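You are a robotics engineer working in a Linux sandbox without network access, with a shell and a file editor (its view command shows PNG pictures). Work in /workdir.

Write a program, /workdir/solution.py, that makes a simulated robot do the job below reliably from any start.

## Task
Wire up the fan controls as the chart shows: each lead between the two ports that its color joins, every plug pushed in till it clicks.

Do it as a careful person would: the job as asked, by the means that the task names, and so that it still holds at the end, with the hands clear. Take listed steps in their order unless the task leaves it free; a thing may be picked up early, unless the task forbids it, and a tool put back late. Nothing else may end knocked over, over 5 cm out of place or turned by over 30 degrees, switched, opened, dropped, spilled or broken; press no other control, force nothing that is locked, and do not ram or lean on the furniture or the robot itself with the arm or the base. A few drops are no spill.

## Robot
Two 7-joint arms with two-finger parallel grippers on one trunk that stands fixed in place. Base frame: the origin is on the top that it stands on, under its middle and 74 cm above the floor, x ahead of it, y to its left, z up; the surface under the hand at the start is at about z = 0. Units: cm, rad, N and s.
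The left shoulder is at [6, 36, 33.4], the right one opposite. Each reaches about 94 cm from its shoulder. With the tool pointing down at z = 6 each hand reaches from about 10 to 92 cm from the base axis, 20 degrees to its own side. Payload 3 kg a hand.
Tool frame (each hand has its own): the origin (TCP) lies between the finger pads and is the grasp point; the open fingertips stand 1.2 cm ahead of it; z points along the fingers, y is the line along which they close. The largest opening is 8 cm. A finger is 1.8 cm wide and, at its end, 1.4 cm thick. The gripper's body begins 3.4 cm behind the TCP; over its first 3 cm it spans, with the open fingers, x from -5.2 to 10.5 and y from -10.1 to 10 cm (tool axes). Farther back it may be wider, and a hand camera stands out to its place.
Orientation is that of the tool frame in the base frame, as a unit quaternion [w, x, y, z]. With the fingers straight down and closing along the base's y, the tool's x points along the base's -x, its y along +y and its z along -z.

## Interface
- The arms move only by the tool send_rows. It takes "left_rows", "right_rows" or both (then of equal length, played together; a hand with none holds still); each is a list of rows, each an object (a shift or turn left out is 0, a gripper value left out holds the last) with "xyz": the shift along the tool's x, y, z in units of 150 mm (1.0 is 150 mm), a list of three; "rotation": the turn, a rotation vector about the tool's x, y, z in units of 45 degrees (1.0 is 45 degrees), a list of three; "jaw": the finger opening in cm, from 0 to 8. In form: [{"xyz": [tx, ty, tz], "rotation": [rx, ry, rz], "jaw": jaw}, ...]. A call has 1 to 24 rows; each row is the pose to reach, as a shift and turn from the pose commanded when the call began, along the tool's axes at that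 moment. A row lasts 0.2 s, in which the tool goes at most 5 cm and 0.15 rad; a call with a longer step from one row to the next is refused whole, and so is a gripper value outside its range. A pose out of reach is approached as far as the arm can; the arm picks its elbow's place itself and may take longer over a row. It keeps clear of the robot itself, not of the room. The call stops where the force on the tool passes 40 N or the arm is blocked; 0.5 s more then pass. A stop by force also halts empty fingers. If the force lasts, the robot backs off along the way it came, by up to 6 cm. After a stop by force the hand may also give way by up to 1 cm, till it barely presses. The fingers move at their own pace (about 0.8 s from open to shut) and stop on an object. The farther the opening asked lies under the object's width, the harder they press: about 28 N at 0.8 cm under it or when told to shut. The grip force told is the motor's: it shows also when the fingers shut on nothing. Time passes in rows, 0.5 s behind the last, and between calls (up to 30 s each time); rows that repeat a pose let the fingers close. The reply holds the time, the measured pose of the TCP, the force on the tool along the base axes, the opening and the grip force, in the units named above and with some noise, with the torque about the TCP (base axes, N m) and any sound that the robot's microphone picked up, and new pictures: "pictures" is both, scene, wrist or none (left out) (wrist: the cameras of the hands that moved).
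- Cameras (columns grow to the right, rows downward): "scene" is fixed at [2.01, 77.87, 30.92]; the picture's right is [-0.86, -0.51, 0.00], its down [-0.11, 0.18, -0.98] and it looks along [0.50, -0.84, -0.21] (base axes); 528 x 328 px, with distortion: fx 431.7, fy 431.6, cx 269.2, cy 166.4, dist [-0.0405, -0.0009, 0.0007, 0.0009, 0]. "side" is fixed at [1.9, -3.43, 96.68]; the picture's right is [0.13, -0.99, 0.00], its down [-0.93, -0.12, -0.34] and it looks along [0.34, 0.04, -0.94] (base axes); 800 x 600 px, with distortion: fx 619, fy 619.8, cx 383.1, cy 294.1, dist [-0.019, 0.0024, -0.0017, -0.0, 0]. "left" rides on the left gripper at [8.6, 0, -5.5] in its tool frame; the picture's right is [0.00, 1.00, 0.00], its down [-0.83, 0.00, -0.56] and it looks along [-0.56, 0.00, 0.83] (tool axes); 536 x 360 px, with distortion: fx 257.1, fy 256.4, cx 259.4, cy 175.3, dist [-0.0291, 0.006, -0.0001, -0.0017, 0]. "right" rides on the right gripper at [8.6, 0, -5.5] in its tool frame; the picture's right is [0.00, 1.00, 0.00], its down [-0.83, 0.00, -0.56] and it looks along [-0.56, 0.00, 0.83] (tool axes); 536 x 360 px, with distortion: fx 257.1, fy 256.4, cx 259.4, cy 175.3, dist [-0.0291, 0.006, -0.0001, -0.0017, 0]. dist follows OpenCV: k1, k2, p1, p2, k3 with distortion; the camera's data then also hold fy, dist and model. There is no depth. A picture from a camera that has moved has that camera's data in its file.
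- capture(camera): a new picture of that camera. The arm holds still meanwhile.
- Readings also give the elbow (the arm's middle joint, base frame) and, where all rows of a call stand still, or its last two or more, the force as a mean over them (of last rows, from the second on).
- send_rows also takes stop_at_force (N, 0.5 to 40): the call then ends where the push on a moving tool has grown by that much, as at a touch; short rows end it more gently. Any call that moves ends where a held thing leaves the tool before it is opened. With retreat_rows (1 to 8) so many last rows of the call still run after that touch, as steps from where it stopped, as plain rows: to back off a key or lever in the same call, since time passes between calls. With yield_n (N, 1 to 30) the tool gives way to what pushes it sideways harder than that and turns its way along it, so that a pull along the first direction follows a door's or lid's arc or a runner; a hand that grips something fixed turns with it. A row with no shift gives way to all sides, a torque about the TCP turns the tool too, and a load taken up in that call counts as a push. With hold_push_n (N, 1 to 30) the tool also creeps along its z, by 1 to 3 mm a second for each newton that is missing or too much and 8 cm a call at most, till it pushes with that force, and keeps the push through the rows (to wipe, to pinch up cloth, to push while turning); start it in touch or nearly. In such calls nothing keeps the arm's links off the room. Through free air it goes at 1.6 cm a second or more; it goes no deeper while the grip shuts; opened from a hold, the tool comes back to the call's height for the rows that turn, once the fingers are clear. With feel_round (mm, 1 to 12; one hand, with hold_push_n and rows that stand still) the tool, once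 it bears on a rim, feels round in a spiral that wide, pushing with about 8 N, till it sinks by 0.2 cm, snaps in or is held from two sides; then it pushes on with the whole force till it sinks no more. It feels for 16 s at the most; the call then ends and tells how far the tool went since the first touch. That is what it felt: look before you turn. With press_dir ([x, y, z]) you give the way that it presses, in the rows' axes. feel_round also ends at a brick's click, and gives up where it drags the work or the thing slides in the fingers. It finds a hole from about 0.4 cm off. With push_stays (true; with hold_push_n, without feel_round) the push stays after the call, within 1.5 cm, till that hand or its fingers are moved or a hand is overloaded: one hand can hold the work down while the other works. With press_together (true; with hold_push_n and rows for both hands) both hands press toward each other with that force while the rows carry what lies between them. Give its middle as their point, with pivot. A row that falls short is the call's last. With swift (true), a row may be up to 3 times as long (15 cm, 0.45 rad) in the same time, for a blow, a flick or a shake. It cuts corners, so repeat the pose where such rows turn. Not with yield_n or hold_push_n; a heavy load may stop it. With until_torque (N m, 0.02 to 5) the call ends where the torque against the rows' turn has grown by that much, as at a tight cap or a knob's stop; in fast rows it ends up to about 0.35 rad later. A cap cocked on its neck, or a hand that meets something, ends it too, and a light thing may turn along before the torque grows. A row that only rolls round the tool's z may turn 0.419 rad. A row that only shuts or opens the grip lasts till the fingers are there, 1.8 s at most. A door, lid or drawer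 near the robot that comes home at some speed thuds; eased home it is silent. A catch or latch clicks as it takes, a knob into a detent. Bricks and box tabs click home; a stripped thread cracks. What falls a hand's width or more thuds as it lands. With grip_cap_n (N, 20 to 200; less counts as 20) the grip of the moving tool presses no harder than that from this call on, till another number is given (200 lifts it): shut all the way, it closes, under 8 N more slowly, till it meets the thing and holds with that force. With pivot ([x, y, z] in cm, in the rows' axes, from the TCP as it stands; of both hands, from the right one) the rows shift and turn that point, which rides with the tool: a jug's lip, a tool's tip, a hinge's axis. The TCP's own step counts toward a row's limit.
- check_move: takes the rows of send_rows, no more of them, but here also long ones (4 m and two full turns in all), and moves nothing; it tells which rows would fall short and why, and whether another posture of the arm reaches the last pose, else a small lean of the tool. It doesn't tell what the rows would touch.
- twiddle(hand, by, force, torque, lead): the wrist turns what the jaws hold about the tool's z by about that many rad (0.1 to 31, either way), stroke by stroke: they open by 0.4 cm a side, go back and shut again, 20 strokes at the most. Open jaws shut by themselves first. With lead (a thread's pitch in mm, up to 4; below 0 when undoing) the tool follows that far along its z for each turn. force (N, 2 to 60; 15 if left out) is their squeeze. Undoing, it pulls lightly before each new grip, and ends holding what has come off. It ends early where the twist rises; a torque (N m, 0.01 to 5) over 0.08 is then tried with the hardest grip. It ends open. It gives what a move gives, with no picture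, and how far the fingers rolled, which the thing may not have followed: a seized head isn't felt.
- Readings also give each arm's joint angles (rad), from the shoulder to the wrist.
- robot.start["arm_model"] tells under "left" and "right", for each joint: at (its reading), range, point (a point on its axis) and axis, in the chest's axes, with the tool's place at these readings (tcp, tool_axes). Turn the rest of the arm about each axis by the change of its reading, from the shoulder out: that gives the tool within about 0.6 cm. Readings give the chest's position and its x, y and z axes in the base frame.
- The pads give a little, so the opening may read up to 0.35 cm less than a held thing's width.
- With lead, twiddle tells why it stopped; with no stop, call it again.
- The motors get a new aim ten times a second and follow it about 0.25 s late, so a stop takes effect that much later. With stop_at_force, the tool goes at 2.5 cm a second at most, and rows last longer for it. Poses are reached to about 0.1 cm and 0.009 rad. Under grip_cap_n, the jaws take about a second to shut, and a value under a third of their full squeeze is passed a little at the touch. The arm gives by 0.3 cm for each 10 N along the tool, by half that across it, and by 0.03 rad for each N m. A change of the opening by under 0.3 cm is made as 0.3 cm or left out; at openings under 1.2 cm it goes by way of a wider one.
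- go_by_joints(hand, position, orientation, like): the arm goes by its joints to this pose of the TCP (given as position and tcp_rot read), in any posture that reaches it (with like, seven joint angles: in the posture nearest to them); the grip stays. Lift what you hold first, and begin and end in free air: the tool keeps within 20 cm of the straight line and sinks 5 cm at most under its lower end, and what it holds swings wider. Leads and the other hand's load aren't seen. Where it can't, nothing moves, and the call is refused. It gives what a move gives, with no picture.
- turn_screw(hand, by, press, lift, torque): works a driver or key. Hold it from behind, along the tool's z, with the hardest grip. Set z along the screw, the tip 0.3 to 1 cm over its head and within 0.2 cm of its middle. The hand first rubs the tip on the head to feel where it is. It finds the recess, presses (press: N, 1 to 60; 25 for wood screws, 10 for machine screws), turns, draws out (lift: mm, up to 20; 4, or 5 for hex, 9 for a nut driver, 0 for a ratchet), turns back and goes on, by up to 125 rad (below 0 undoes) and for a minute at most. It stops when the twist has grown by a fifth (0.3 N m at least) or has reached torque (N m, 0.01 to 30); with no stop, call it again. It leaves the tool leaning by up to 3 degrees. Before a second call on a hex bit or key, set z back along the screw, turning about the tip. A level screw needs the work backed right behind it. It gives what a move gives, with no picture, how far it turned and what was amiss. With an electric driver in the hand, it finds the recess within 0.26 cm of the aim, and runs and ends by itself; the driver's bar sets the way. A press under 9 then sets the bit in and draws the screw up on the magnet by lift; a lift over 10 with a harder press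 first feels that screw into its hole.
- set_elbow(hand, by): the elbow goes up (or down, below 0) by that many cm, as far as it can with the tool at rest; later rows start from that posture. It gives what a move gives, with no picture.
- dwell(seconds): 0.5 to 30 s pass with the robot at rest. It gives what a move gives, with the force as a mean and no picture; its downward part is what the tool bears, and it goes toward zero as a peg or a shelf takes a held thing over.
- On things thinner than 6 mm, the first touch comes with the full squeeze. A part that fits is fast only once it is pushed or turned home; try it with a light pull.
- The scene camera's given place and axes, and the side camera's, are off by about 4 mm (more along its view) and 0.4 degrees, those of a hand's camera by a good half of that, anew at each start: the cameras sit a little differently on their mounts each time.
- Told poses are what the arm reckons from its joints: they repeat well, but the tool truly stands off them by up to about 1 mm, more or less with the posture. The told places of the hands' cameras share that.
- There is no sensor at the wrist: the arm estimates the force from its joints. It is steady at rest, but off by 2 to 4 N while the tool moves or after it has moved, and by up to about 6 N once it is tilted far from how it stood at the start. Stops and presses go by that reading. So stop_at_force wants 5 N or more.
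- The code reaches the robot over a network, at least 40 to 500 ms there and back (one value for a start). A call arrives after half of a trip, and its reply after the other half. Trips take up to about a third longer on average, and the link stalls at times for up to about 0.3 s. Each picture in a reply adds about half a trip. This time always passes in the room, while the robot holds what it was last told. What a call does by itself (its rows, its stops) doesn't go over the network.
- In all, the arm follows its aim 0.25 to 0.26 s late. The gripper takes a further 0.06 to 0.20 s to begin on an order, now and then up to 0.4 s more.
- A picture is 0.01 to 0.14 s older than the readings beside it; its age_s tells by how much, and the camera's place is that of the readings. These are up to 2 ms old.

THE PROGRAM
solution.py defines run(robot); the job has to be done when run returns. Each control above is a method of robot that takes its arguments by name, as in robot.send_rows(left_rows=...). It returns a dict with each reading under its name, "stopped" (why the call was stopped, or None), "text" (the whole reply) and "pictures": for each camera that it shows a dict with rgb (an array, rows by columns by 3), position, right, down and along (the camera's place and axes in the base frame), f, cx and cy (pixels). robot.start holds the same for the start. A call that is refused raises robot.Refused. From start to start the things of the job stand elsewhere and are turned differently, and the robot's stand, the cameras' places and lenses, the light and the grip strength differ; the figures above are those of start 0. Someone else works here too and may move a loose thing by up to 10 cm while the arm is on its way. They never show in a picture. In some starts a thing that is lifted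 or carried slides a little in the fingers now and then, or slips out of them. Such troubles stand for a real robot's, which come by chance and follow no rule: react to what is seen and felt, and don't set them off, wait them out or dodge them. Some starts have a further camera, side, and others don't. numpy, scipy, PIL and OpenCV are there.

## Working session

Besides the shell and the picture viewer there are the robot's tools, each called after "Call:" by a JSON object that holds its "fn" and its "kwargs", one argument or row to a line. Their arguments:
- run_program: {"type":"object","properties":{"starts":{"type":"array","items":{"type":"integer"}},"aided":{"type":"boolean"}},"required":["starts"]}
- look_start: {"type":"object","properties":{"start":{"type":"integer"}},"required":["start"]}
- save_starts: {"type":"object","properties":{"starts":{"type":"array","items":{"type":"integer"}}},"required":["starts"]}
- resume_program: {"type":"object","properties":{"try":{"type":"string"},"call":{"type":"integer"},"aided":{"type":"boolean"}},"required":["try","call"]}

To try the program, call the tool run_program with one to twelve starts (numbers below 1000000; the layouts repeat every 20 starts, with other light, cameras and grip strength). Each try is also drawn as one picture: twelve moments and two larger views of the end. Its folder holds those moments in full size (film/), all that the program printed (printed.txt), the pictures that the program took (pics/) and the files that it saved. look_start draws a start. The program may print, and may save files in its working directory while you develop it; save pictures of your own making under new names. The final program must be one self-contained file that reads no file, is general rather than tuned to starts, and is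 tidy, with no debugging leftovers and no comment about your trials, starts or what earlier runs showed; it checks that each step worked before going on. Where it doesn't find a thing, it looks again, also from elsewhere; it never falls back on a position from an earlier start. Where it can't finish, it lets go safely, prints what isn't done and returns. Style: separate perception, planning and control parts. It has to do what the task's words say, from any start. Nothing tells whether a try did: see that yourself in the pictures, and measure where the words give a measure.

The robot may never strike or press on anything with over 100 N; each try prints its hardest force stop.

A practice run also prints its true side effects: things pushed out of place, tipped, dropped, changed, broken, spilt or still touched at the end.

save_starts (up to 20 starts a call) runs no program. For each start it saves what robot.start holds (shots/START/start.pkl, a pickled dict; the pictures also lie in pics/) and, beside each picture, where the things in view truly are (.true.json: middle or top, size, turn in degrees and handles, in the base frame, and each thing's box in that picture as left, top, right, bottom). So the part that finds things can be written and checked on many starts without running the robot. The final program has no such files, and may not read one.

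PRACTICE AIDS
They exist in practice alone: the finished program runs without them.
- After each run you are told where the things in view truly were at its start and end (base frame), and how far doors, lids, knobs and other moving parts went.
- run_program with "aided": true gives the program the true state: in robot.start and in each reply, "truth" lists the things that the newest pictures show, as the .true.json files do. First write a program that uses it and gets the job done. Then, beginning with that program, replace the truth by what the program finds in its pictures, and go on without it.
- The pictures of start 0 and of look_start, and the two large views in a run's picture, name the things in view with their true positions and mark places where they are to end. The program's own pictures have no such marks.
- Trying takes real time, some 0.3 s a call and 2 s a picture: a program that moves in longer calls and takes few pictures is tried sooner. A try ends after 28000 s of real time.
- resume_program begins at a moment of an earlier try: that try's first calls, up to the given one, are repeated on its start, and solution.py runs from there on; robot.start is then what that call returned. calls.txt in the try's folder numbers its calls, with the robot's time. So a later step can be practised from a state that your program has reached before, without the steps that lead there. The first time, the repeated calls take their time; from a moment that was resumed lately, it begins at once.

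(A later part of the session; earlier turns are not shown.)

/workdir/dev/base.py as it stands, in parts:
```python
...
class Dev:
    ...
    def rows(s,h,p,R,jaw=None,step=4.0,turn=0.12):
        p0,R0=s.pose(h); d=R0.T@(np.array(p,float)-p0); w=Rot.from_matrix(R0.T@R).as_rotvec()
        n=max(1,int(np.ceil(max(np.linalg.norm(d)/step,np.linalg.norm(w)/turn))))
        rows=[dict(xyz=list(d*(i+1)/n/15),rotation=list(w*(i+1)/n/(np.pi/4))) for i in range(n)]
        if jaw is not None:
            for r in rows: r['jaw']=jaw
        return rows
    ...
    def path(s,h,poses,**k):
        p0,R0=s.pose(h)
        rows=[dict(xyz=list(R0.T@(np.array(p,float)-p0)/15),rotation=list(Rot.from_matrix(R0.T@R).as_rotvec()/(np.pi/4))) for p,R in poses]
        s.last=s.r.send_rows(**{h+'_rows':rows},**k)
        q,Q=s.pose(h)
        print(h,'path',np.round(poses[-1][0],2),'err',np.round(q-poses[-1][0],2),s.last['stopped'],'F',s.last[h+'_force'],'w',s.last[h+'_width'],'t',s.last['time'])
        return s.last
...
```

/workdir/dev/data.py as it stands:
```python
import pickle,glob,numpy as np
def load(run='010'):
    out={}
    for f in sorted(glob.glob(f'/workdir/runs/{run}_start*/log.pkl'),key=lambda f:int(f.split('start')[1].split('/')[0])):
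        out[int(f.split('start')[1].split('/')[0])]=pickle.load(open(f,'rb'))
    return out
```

Call:
{"fn": "run_program", "kwargs": {
  "starts": [1,3,4,5,6,9,11,14,16,19],
  "aided": true
}}

```text
start 1: the program ran to its end; ended at 26 s after 21 calls; force stops 0; side effects: none; picture: runs/011_start1/film.png
truly, at the start (base frame, cm): blue lead middle [40.0, -6.1, 0.3]; blue plug middle [34.6, 11.1, 0.6], turned -168.0 degrees; blue plug middle [46.2, -23.1, 0.6], turned 18.0 degrees; green lead middle [36.8, 8.8, 0.3]; green plug middle [34.6, 26.9, 0.6], turned -173.0 degrees; green plug middle [39.2, -9.2, 0.7], turned -3.0 degrees; red lead middle [41.2, -0.4, 0.4]; red plug middle [42.5, 17.7, 0.6], turned 176.0 degrees; red plug middle [40.6, -18.6, 0.6], turned -4.0 degrees; yellow lead middle [42.4, 5.7, 0.4]; yellow plug middle [39.9, 23.6, 0.6], turned -178.0 degrees; yellow plug middle [44.9, -12.2, 0.6], turned 4.0 degrees; black lead middle [52.4, -9.7, 0.4]; black plug middle [49.0, 8.1, 0.7], turned 10.0 degrees; black plug middle [55.3, -27.4, 0.6], turned -177.0 degrees; wiring chart middle [62.3, 4.7, 13.3], turned -88.0 degrees
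truly, at the end (base frame, cm): blue lead middle [40.0, -6.1, 0.3]; blue plug middle [34.6, 11.1, 0.6], turned -168.0 degrees; blue plug middle [46.2, -23.1, 0.6], turned 18.0 degrees; green lead middle [36.8, 8.8, 0.3]; green plug middle [34.6, 26.9, 0.6], turned -173.0 degrees; green plug middle [39.2, -9.2, 0.7], turned -3.0 degrees; red lead middle [41.2, -0.4, 0.4]; red plug middle [42.5, 17.7, 0.6], turned 176.0 degrees; red plug middle [40.6, -18.6, 0.6], turned -4.0 degrees; yellow lead middle [42.4, 5.7, 0.4]; yellow plug middle [39.9, 23.6, 0.6], turned -178.0 degrees; yellow plug middle [44.9, -12.2, 0.6], turned 4.0 degrees; black lead middle [52.4, -9.7, 0.4]; black plug middle [49.0, 8.1, 0.7], turned 10.0 degrees; black plug middle [55.3, -27.4, 0.6], turned -177.0 degrees; wiring chart middle [62.3, 4.7, 13.3], turned -88.0 degrees

start 3: the program ran to its end; ended at 32 s after 21 calls; force stops 0; side effects: none; picture: runs/011_start3/film.png
truly, at the start (base frame, cm): blue lead middle [33.1, 0.7, 0.3]; blue plug middle [34.3, 18.9, 0.7], turned 171.0 degrees; blue plug middle [31.9, -17.4, 0.7], turned 88.0 degrees; green lead middle [39.6, 9.3, 0.4]; green plug middle [40.2, 26.9, 0.6], turned 168.0 degrees; green plug middle [46.3, -6.9, 0.7], turned 32.0 degrees; red lead middle [42.0, 2.5, 0.3]; red plug middle [42.9, 20.7, 0.6], turned 176.0 degrees; red plug middle [41.1, -15.6, 0.6], turned -2.0 degrees; yellow lead middle [48.1, -7.4, 0.3]; yellow plug middle [44.1, 10.3, 0.6], turned -168.0 degrees; yellow plug middle [52.3, -25.0, 0.6], turned 13.0 degrees; black lead middle [48.5, -10.7, 0.4]; black plug middle [49.1, 7.4, 0.6], turned 178.0 degrees; black plug middle [48.3, -28.9, 0.6], turned 0.0 degrees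; wiring chart middle [62.1, 8.1, 13.3], turned -90.0 degrees
truly, at the end (base frame, cm): blue lead middle [33.1, 0.7, 0.3]; blue plug middle [34.3, 18.9, 0.7], turned 171.0 degrees; blue plug middle [31.9, -17.4, 0.7], turned 88.0 degrees; green lead middle [39.6, 9.3, 0.4]; green plug middle [40.2, 26.9, 0.6], turned 168.0 degrees; green plug middle [46.3, -6.9, 0.7], turned 32.0 degrees; red lead middle [42.0, 2.5, 0.3]; red plug middle [42.9, 20.7, 0.6], turned 176.0 degrees; red plug middle [41.1, -15.6, 0.6], turned -2.0 degrees; yellow lead middle [48.1, -7.4, 0.3]; yellow plug middle [44.1, 10.3, 0.6], turned -168.0 degrees; yellow plug middle [52.3, -25.0, 0.6], turned 13.0 degrees; black lead middle [48.5, -10.7, 0.4]; black plug middle [49.1, 7.4, 0.6], turned 178.0 degrees; black plug middle [48.3, -28.9, 0.6], turned 0.0 degrees; wiring chart middle [62.1, 8.1, 13.3], turned -90.0 degrees

start 4: the program ran to its end; ended at 32 s after 21 calls; force stops 0; side effects: none; picture: runs/011_start4/film.png
truly, at the start (base frame, cm): blue lead middle [33.4, 1.0, 0.3]; blue plug middle [32.6, 19.1, 0.6], turned -178.0 degrees; blue plug middle [34.3, -17.2, 0.6], turned 3.0 degrees; green lead middle [37.4, -0.9, 0.3]; green plug middle [38.0, 17.3, 0.7], turned -175.0 degrees; green plug middle [37.2, -19.0, 0.6], turned -1.0 degrees; red lead middle [38.7, 6.5, 0.3]; red plug middle [36.8, 24.5, 0.6], turned -175.0 degrees; red plug middle [40.9, -11.6, 0.6], turned 7.0 degrees; yellow lead middle [46.5, -8.5, 0.3]; yellow plug middle [46.0, 9.7, 0.6], turned -179.0 degrees; yellow plug middle [47.3, -26.6, 0.6], turned 3.0 degrees; black lead middle [48.5, 6.5, 0.3]; black plug middle [48.8, 24.7, 0.6], turned 179.0 degrees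; black plug middle [48.3, -11.7, 0.6], turned 0.0 degrees; wiring chart middle [62.9, 6.8, 13.3], turned -93.0 degrees
truly, at the end (base frame, cm): blue lead middle [33.4, 1.0, 0.3]; blue plug middle [32.6, 19.1, 0.6], turned -178.0 degrees; blue plug middle [34.3, -17.2, 0.6], turned 3.0 degrees; green lead middle [37.4, -0.9, 0.3]; green plug middle [38.0, 17.3, 0.7], turned -175.0 degrees; green plug middle [37.2, -19.0, 0.6], turned -1.0 degrees; red lead middle [38.7, 6.5, 0.3]; red plug middle [36.8, 24.5, 0.6], turned -175.0 degrees; red plug middle [40.9, -11.6, 0.6], turned 7.0 degrees; yellow lead middle [46.5, -8.5, 0.3]; yellow plug middle [46.0, 9.7, 0.6], turned -179.0 degrees; yellow plug middle [47.3, -26.6, 0.6], turned 3.0 degrees; black lead middle [48.5, 6.5, 0.3]; black plug middle [48.8, 24.7, 0.6], turned 179.0 degrees; black plug middle [48.3, -11.7, 0.6], turned 0.0 degrees; wiring chart middle [62.9, 6.8, 13.3], turned -93.0 degrees

start 5: the program ran to its end; ended at 37 s after 21 calls; force stops 0; side effects: none; picture: runs/011_start5/film.png
truly, at the start (base frame, cm): blue lead middle [34.4, 3.8, 0.3]; blue plug middle [33.5, 21.9, 0.6], turned -178.0 degrees; blue plug middle [35.4, -14.4, 0.6], turned 3.0 degrees; green lead middle [38.6, 1.8, 0.3]; green plug middle [38.4, 20.0, 0.6], turned -180.0 degrees; green plug middle [38.8, -16.3, 0.6], turned 1.0 degrees; red lead middle [43.9, -6.6, 0.5]; red plug middle [43.4, 11.4, 0.6], turned 173.0 degrees; red plug middle [45.8, -24.6, 0.6], turned 1.0 degrees; yellow lead middle [45.4, 1.4, 0.4]; yellow plug middle [45.1, 19.3, 0.6], turned -167.0 degrees; yellow plug middle [41.9, -16.2, 0.6], turned -7.0 degrees; black lead middle [45.9, 9.0, 0.3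]; black plug middle [43.5, 27.0, 0.6], turned -173.0 degrees; black plug middle [48.3, -9.0, 0.6], turned 8.0 degrees; wiring chart middle [62.2, 5.9, 13.3], turned -89.0 degrees
truly, at the end (base frame, cm): blue lead middle [34.4, 3.8, 0.3]; blue plug middle [33.5, 21.9, 0.6], turned -178.0 degrees; blue plug middle [35.4, -14.4, 0.6], turned 3.0 degrees; green lead middle [38.6, 1.8, 0.3]; green plug middle [38.4, 20.0, 0.6], turned -180.0 degrees; green plug middle [38.8, -16.3, 0.6], turned 1.0 degrees; red lead middle [43.9, -6.6, 0.5]; red plug middle [43.4, 11.4, 0.6], turned 173.0 degrees; red plug middle [45.8, -24.6, 0.6], turned 1.0 degrees; yellow lead middle [45.4, 1.4, 0.4]; yellow plug middle [45.1, 19.3, 0.6], turned -167.0 degrees; yellow plug middle [41.9, -16.2, 0.6], turned -7.0 degrees; black lead middle [45.9, 9.0, 0.3]; black plug middle [43.5, 27.0, 0.6], turned -173.0 degrees; black plug middle [48.3, -9.0, 0.6], turned 8.0 degrees; wiring chart middle [62.2, 5.9, 13.3], turned -89.0 degrees

start 6: the program ran to its end; ended at 30 s after 21 calls; force stops 0; side effects: none; picture: runs/011_start6/film.png
truly, at the start (base frame, cm): blue lead middle [33.6, 3.8, 0.3]; blue plug middle [34.7, 22.0, 0.6], turned -3.0 degrees; blue plug middle [32.4, -14.3, 0.6], turned 176.0 degrees; green lead middle [34.6, -5.1, 0.3]; green plug middle [36.7, 12.9, 0.6], turned 169.0 degrees; green plug middle [32.9, -23.2, 0.6], turned -5.0 degrees; red lead middle [41.4, -1.4, 0.3]; red plug middle [42.0, 16.8, 0.6], turned 178.0 degrees; red plug middle [41.0, -19.6, 0.6], turned -1.0 degrees; yellow lead middle [40.4, 11.9, 0.4]; yellow plug middle [41.8, 29.6, 0.6], turned 169.0 degrees; yellow plug middle [46.2, -4.7, 0.6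], turned 36.0 degrees; black lead middle [47.1, -10.1, 0.3]; black plug middle [49.4, 7.9, 0.6], turned 173.0 degrees; black plug middle [45.0, -28.2, 0.6], turned -6.0 degrees; wiring chart middle [62.7, 13.5, 13.3], turned -92.0 degrees
truly, at the end (base frame, cm): blue lead middle [33.6, 3.8, 0.3]; blue plug middle [34.7, 22.0, 0.6], turned -3.0 degrees; blue plug middle [32.4, -14.3, 0.6], turned 176.0 degrees; green lead middle [34.6, -5.1, 0.3]; green plug middle [36.7, 12.9, 0.6], turned 169.0 degrees; green plug middle [32.9, -23.2, 0.6], turned -5.0 degrees; red lead middle [41.4, -1.4, 0.3]; red plug middle [42.0, 16.8, 0.6], turned 178.0 degrees; red plug middle [41.0, -19.6, 0.6], turned -1.0 degrees; yellow lead middle [40.4, 11.9, 0.4]; yellow plug middle [41.8, 29.6, 0.6], turned 169.0 degrees; yellow plug middle [46.2, -4.7, 0.6], turned 36.0 degrees; black lead middle [47.1, -10.1, 0.3]; black plug middle [49.4, 7.9, 0.6], turned 173.0 degrees; black plug middle [45.0, -28.2, 0.6], turned -6.0 degrees; wiring chart middle [62.7, 13.5, 13.3], turned -92.0 degrees

start 9: the program ran to its end; ended at 29 s after 21 calls; force stops 0; side effects: none; picture: runs/011_start9/film.png
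truly, at the start (base frame, cm): blue lead middle [34.8, 0.8, 0.3]; blue plug middle [35.2, 19.0, 0.6], turned 0.0 degrees; blue plug middle [34.5, -17.3, 0.6], turned 178.0 degrees; green lead middle [38.6, 1.3, 0.3]; green plug middle [40.6, 19.3, 0.6], turned 168.0 degrees; green plug middle [38.4, -16.8, 0.6], turned 1.0 degrees; red lead middle [39.0, 9.0, 0.8]; red plug middle [35.4, 26.3, 0.8], turned -164.0 degrees; red plug middle [42.3, -8.4, 0.6], turned 0.0 degrees; yellow lead middle [45.7, 7.5, 0.3]; yellow plug middle [46.0, 25.7, 0.6], turned 179.0 degrees; yellow plug middle [45.7, -10.7, 0.6], turned 0.0 degrees; black lead middle [49.3, 2.9, 0.3]; black plug middle [49.6, 21.0, 0.6], turned 179.0 degrees; black plug middle [49.2, -15.3, 0.6], turned 0.0 degrees; wiring chart middle [63.0, -1.0, 13.3], turned -87.0 degrees
truly, at the end (base frame, cm): blue lead middle [34.8, 0.8, 0.3]; blue plug middle [35.2, 19.0, 0.6], turned 0.0 degrees; blue plug middle [34.5, -17.3, 0.6], turned 178.0 degrees; green lead middle [38.6, 1.3, 0.3]; green plug middle [40.6, 19.3, 0.6], turned 168.0 degrees; green plug middle [38.4, -16.8, 0.6], turned 1.0 degrees; red lead middle [39.0, 9.0, 0.8]; red plug middle [35.4, 26.3, 0.8], turned -164.0 degrees; red plug middle [42.3, -8.4, 0.6], turned 0.0 degrees; yellow lead middle [45.7, 7.5, 0.3]; yellow plug middle [46.0, 25.7, 0.6], turned 179.0 degrees; yellow plug middle [45.7, -10.7, 0.6], turned 0.0 degrees; black lead middle [49.3, 2.9, 0.3]; black plug middle [49.6, 21.0, 0.6], turned 179.0 degrees; black plug middle [49.2, -15.3, 0.6], turned 0.0 degrees; wiring chart middle [63.0, -1.0, 13.3], turned -87.0 degrees

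start 11: the program ran to its end; ended at 29 s after 21 calls; force stops 0; side effects: none; picture: runs/011_start11/film.png
truly, at the start (base frame, cm): blue lead middle [34.5, 3.6, 0.3]; blue plug middle [33.4, 21.8, 0.6], turned -177.0 degrees; blue plug middle [35.6, -14.5, 0.6], turned 4.0 degrees; green lead middle [38.0, 5.2, 0.3]; green plug middle [37.5, 23.4, 0.6], turned -179.0 degrees; green plug middle [38.7, -12.9, 0.6], turned 2.0 degrees; red lead middle [42.1, 4.5, 0.3]; red plug middle [41.4, 22.7, 0.6], turned -178.0 degrees; red plug middle [43.0, -13.6, 0.6], turned 3.0 degrees; yellow lead middle [49.4, -3.4, 0.4]; yellow plug middle [45.8, 12.7, 0.6], turned 164.0 degrees; yellow plug middle [60.7, -17.0, 0.8], turned 18.0 degrees; black lead middle [50.6, 3.4, 0.4]; black plug middle [49.2, 21.4, 0.6], turned 15.0 degrees; black plug middle [50.1, -14.8, 0.7], turned -174.0 degrees; wiring chart middle [63.5, 6.6, 13.3], turned -88.0 degrees
truly, at the end (base frame, cm): blue lead middle [34.5, 3.6, 0.3]; blue plug middle [33.4, 21.8, 0.6], turned -177.0 degrees; blue plug middle [35.6, -14.5, 0.6], turned 4.0 degrees; green lead middle [38.0, 5.2, 0.3]; green plug middle [37.5, 23.4, 0.6], turned -179.0 degrees; green plug middle [38.7, -12.9, 0.6], turned 2.0 degrees; red lead middle [42.1, 4.5, 0.3]; red plug middle [41.4, 22.7, 0.6], turned -178.0 degrees; red plug middle [43.0, -13.6, 0.6], turned 3.0 degrees; yellow lead middle [49.4, -3.4, 0.4]; yellow plug middle [45.8, 12.7, 0.6], turned 164.0 degrees; yellow plug middle [60.7, -17.0, 0.8], turned 18.0 degrees; black lead middle [50.6, 3.4, 0.4]; black plug middle [49.2, 21.4, 0.6], turned 15.0 degrees; black plug middle [50.1, -14.8, 0.7], turned -174.0 degrees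; wiring chart middle [63.5, 6.6, 13.3], turned -88.0 degrees

start 14: the program ran to its end; ended at 33 s after 21 calls; force stops 0; side effects: none; picture: runs/011_start14/film.png
truly, at the start (base frame, cm): blue lead middle [33.5, 2.7, 0.3]; blue plug middle [34.3, 20.8, 0.6], turned 177.0 degrees; blue plug middle [32.7, -15.5, 0.6], turned -2.0 degrees; green lead middle [37.5, -12.0, 2.0]; green plug middle [22.2, -4.6, 4.0], turned 79.0 degrees; green plug middle [46.2, -26.6, 0.7], turned 15.0 degrees; red lead middle [40.9, 2.8, 0.3]; red plug middle [38.8, 20.8, 0.6], turned 7.0 degrees; red plug middle [41.4, -15.3, 0.7], turned 178.0 degrees; yellow lead middle [46.2, 2.6, 0.3]; yellow plug middle [46.5, 20.8, 0.6], turned 179.0 degrees; yellow plug middle [46.0, -15.6, 0.6], turned -1.0 degrees; black lead middle [49.7, 1.0, 0.3]; black plug middle [49.8, 19.2, 0.6], turned 179.0 degrees; black plug middle [49.8, -17.2, 0.6], turned 1.0 degrees; wiring chart middle [62.7, 7.9, 13.3], turned -88.0 degrees
truly, at the end (base frame, cm): blue lead middle [33.5, 2.7, 0.3]; blue plug middle [34.3, 20.8, 0.6], turned 177.0 degrees; blue plug middle [32.7, -15.5, 0.6], turned -2.0 degrees; green lead middle [37.5, -12.0, 2.0]; green plug middle [22.2, -4.6, 4.0], turned 79.0 degrees; green plug middle [46.2, -26.6, 0.7], turned 15.0 degrees; red lead middle [40.9, 2.8, 0.3]; red plug middle [38.8, 20.8, 0.6], turned 7.0 degrees; red plug middle [41.4, -15.3, 0.7], turned 178.0 degrees; yellow lead middle [46.2, 2.6, 0.3]; yellow plug middle [46.5, 20.8, 0.6], turned 179.0 degrees; yellow plug middle [46.0, -15.6, 0.6], turned -1.0 degrees; black lead middle [49.7, 1.0, 0.3]; black plug middle [49.8, 19.2, 0.6], turned 179.0 degrees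; black plug middle [49.8, -17.2, 0.6], turned 1.0 degrees; wiring chart middle [62.7, 7.9, 13.3], turned -88.0 degrees

start 16: the program ran to its end; ended at 30 s after 21 calls; force stops 0; side effects: none; picture: runs/011_start16/film.png
truly, at the start (base frame, cm): blue lead middle [33.4, 8.3, 0.3]; blue plug middle [34.3, 26.4, 0.6], turned 177.0 degrees; blue plug middle [32.6, -9.9, 0.6], turned -2.0 degrees; green lead middle [35.6, -1.0, 0.3]; green plug middle [38.0, 17.0, 0.6], turned 172.0 degrees; green plug middle [33.3, -19.1, 0.6], turned -7.0 degrees; red lead middle [42.1, 2.6, 0.3]; red plug middle [41.8, 20.8, 0.6], turned -179.0 degrees; red plug middle [42.5, -15.6, 0.6], turned 1.0 degrees; yellow lead middle [46.7, -7.5, 0.3]; yellow plug middle [43.8, 10.4, 0.6], turned -171.0 degrees; yellow plug middle [49.8, -25.5, 0.6], turned 10.0 degrees; black lead middle [46.6, 4.5, 0.4]; black plug middle [46.6, 22.7, 0.6], turned -178.0 degrees; black plug middle [44.1, -13.3, 0.7], turned -28.0 degrees; wiring chart middle [62.1, 7.5, 13.3], turned -90.0 degrees
truly, at the end (base frame, cm): blue lead middle [33.4, 8.3, 0.3]; blue plug middle [34.3, 26.4, 0.6], turned 177.0 degrees; blue plug middle [32.6, -9.9, 0.6], turned -2.0 degrees; green lead middle [35.6, -1.0, 0.3]; green plug middle [38.0, 17.0, 0.6], turned 172.0 degrees; green plug middle [33.3, -19.1, 0.6], turned -7.0 degrees; red lead middle [42.1, 2.6, 0.3]; red plug middle [41.8, 20.8, 0.6], turned -179.0 degrees; red plug middle [42.5, -15.6, 0.6], turned 1.0 degrees; yellow lead middle [46.7, -7.5, 0.3]; yellow plug middle [43.8, 10.4, 0.6], turned -171.0 degrees; yellow plug middle [49.8, -25.5, 0.6], turned 10.0 degrees; black lead middle [46.6, 4.5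, 0.4]; black plug middle [46.6, 22.7, 0.6], turned -178.0 degrees; black plug middle [44.1, -13.3, 0.7], turned -28.0 degrees; wiring chart middle [62.1, 7.5, 13.3], turned -90.0 degrees

start 19: the program ran to its end; ended at 26 s after 21 calls; force stops 0; side effects: none; picture: runs/011_start19/film.png
truly, at the start (base frame, cm): blue lead middle [33.5, -5.4, 0.3]; blue plug middle [34.2, 12.8, 0.6], turned 177.0 degrees; blue plug middle [32.8, -23.5, 0.6], turned -2.0 degrees; green lead middle [38.7, -10.0, 0.3]; green plug middle [35.3, 7.9, 0.6], turned 15.0 degrees; green plug middle [40.5, -28.0, 0.6], turned -176.0 degrees; red lead middle [43.1, -9.0, 0.5]; red plug middle [42.9, 9.2, 0.7], turned -174.0 degrees; red plug middle [42.8, -27.2, 0.6], turned 1.0 degrees; yellow lead middle [44.0, -1.9, 0.3]; yellow plug middle [39.4, 15.5, 0.6], turned -166.0 degrees; yellow plug middle [44.5, -19.4, 0.6], turned -14.0 degrees; black lead middle [48.8, -1.5, 0.3]; black plug middle [49.6, 16.6, 0.6], turned 177.0 degrees; black plug middle [48.1, -19.7, 0.6], turned -2.0 degrees; wiring chart middle [63.4, -6.4, 13.3], turned -88.0 degrees
truly, at the end (base frame, cm): blue lead middle [33.5, -5.4, 0.3]; blue plug middle [34.2, 12.8, 0.6], turned 177.0 degrees; blue plug middle [32.8, -23.5, 0.6], turned -2.0 degrees; green lead middle [38.7, -10.0, 0.3]; green plug middle [35.3, 7.9, 0.6], turned 15.0 degrees; green plug middle [40.5, -28.0, 0.6], turned -176.0 degrees; red lead middle [43.1, -9.0, 0.5]; red plug middle [42.9, 9.2, 0.7], turned -174.0 degrees; red plug middle [42.8, -27.2, 0.6], turned 1.0 degrees; yellow lead middle [44.0, -1.9, 0.3]; yellow plug middle [39.4, 15.5, 0.6], turned -166.0 degrees; yellow plug middle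 [44.5, -19.4, 0.6], turned -14.0 degrees; black lead middle [48.8, -1.5, 0.3]; black plug middle [49.6, 16.6, 0.6], turned 177.0 degrees; black plug middle [48.1, -19.7, 0.6], turned -2.0 degrees; wiring chart middle [63.4, -6.4, 13.3], turned -88.0 degrees
```

```bash
cd /workdir; sed -i "s/run='010'/run='011'/" dev/data.py; cat > tmp/t.py <<'E'
import sys; sys.path.insert(0,'dev')
from data import *; import cv2
D=load(); rows=[]
for s in (1,5,11,14):
    rows.append(np.hstack([D[s][i]['pic']['rgb'][:,:,::-1] for i in (1,3,4)]))
cv2.imwrite('tmp/a.png',np.vstack(rows))
E
python tmp/t.py
```

```text
(no output)
```

View /workdir/tmp/a.png

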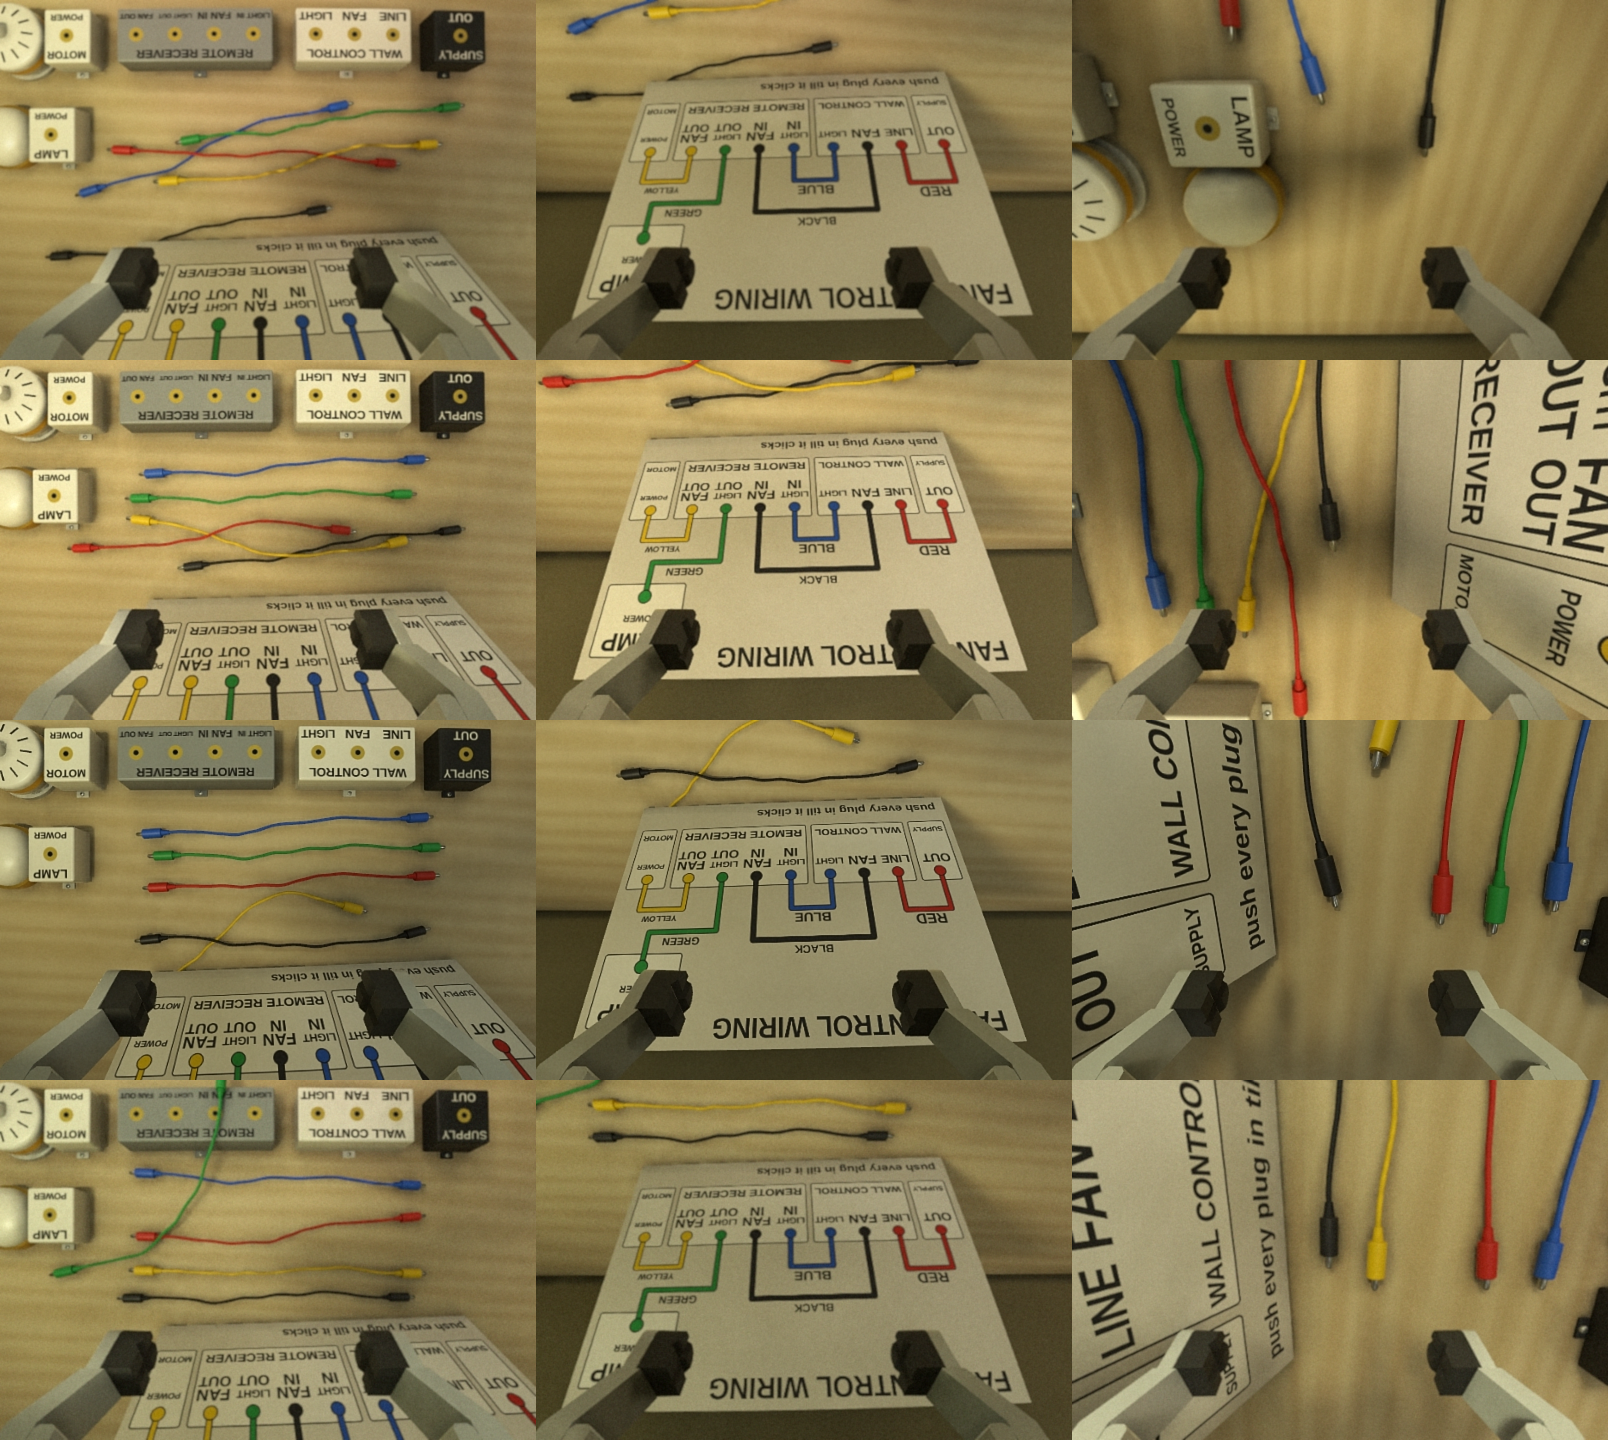

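```bash
cd /workdir; cat > tmp/t.py <<'E'
import sys; sys.path.insert(0,'dev')
from data import *; from geo import *
import matplotlib; matplotlib.use('Agg'); import matplotlib.pyplot as plt
E
python tmp/t.py 2>&1 | tail -1; cat > tmp/t.py <<'E'
import sys; sys.path.insert(0,'dev')
from data import *; from geo import *
D=load(); S={}
for s,L in D.items():
    for e in L:
        if e['tag']=='chart': continue
        c=C(e['pic']); I=np.log(c.rgb.astype(float)+4)
        X,Y=np.meshgrid(np.arange(31,51,.7),np.arange(-22,35,.7)); uv=c.px(np.c_[X.ravel(),Y.ravel(),0*X.ravel()]).round().astype(int)
        ok=(uv[:,0]>0)&(uv[:,0]<535)&(uv[:,1]>0)&(uv[:,1]<240); T=I[uv[ok,1],uv[ok,0]]
        if len(T)<50: continue
        f=lambda T:np.c_[T[:,0]-T[:,1],T[:,2]-(T[:,0]+T[:,1])/2,T.max(1)]
        ref=np.median(f(T),0); S.setdefault('ref',[]).append(ref[None]); S.setdefault('table',[]).append(f(T)-ref)
        def add(n,P):
            uv=c.px(np.array(P,float)).round().astype(int); ok=(uv[:,0]>0)&(uv[:,0]<535)&(uv[:,1]>0)&(uv[:,1]<235); 
            if ok.any(): S.setdefault(n,[]).append(f(I[uv[ok,1],uv[ok,0]])-ref)
        for t in e['truth']:
            if 'plug' in t['name']: add(t['name'],np.array(t['centre'])+np.random.uniform(-1,1,(30,3))*[.25,.7,.1])
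            if 'chart' in t['name']: add('chart',[[t['centre'][0]-9.6+v*.5,t['centre'][1]+u,v*.866] for v in (3,3.5,4) for u in range(-18,18,2)])
for k,v in S.items():
    v=np.vstack(v); print(k.ljust(12),*[np.percentile(v[:,i],[1,10,50,90,99]) for i in range(3)])
E
python tmp/t.py
```

```text
ModuleNotFoundError: No module named 'matplotlib'
ref          [0.06 0.09 0.12 0.16 0.17] [-0.59 -0.58 -0.53 -0.48 -0.44] [4.61 4.75 5.03 5.25 5.4 ]
table        [-0.67 -0.03  0.    0.03  0.77] [-0.88 -0.07  0.    0.05  0.97] [-1.1  -0.27  0.    0.18  0.41]
blue plug    [-0.75 -0.67 -0.55 -0.41  0.27] [0.41 1.01 1.19 1.32 1.38] [-0.71 -0.46 -0.22  0.08  0.29]
green plug   [-1.19 -1.08 -0.94 -0.75 -0.09] [-0.25 -0.05  0.07  0.13  0.17] [-0.76 -0.45 -0.22  0.02  0.32]
red plug     [0.16 0.78 1.02 1.21 1.37] [-0.99 -0.68 -0.41 -0.23 -0.05] [-0.37 -0.23  0.01  0.23  0.43]
yellow plug  [0.01 0.04 0.06 0.08 0.1 ] [-1.95 -1.52 -1.18 -0.85 -0.26] [-0.23 -0.04  0.18  0.38  0.5 ]
black plug   [-0.16 -0.12 -0.09 -0.03  0.02] [-0.3   0.06  0.27  0.34  0.4 ] [-1.67 -1.45 -1.15 -0.71 -0.19]
chart        [-0.1  -0.08 -0.07 -0.06 -0.04] [0.1  0.18 0.22 0.26 0.31] [-0.49 -0.09  0.01  0.4   0.48]/workdir/tmp/t.py:8: RuntimeWarning: invalid value encountered in cast
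  X,Y=np.meshgrid(np.arange(31,51,.7),np.arange(-22,35,.7)); uv=c.px(np.c_[X.ravel(),Y.ravel(),0*X.ravel()]).round().astype(int)
/workdir/tmp/t.py:14: RuntimeWarning: invalid value encountered in cast
  uv=c.px(np.array(P,float)).round().astype(int); ok=(uv[:,0]>0)&(uv[:,0]<535)&(uv[:,1]>0)&(uv[:,1]<235);
```

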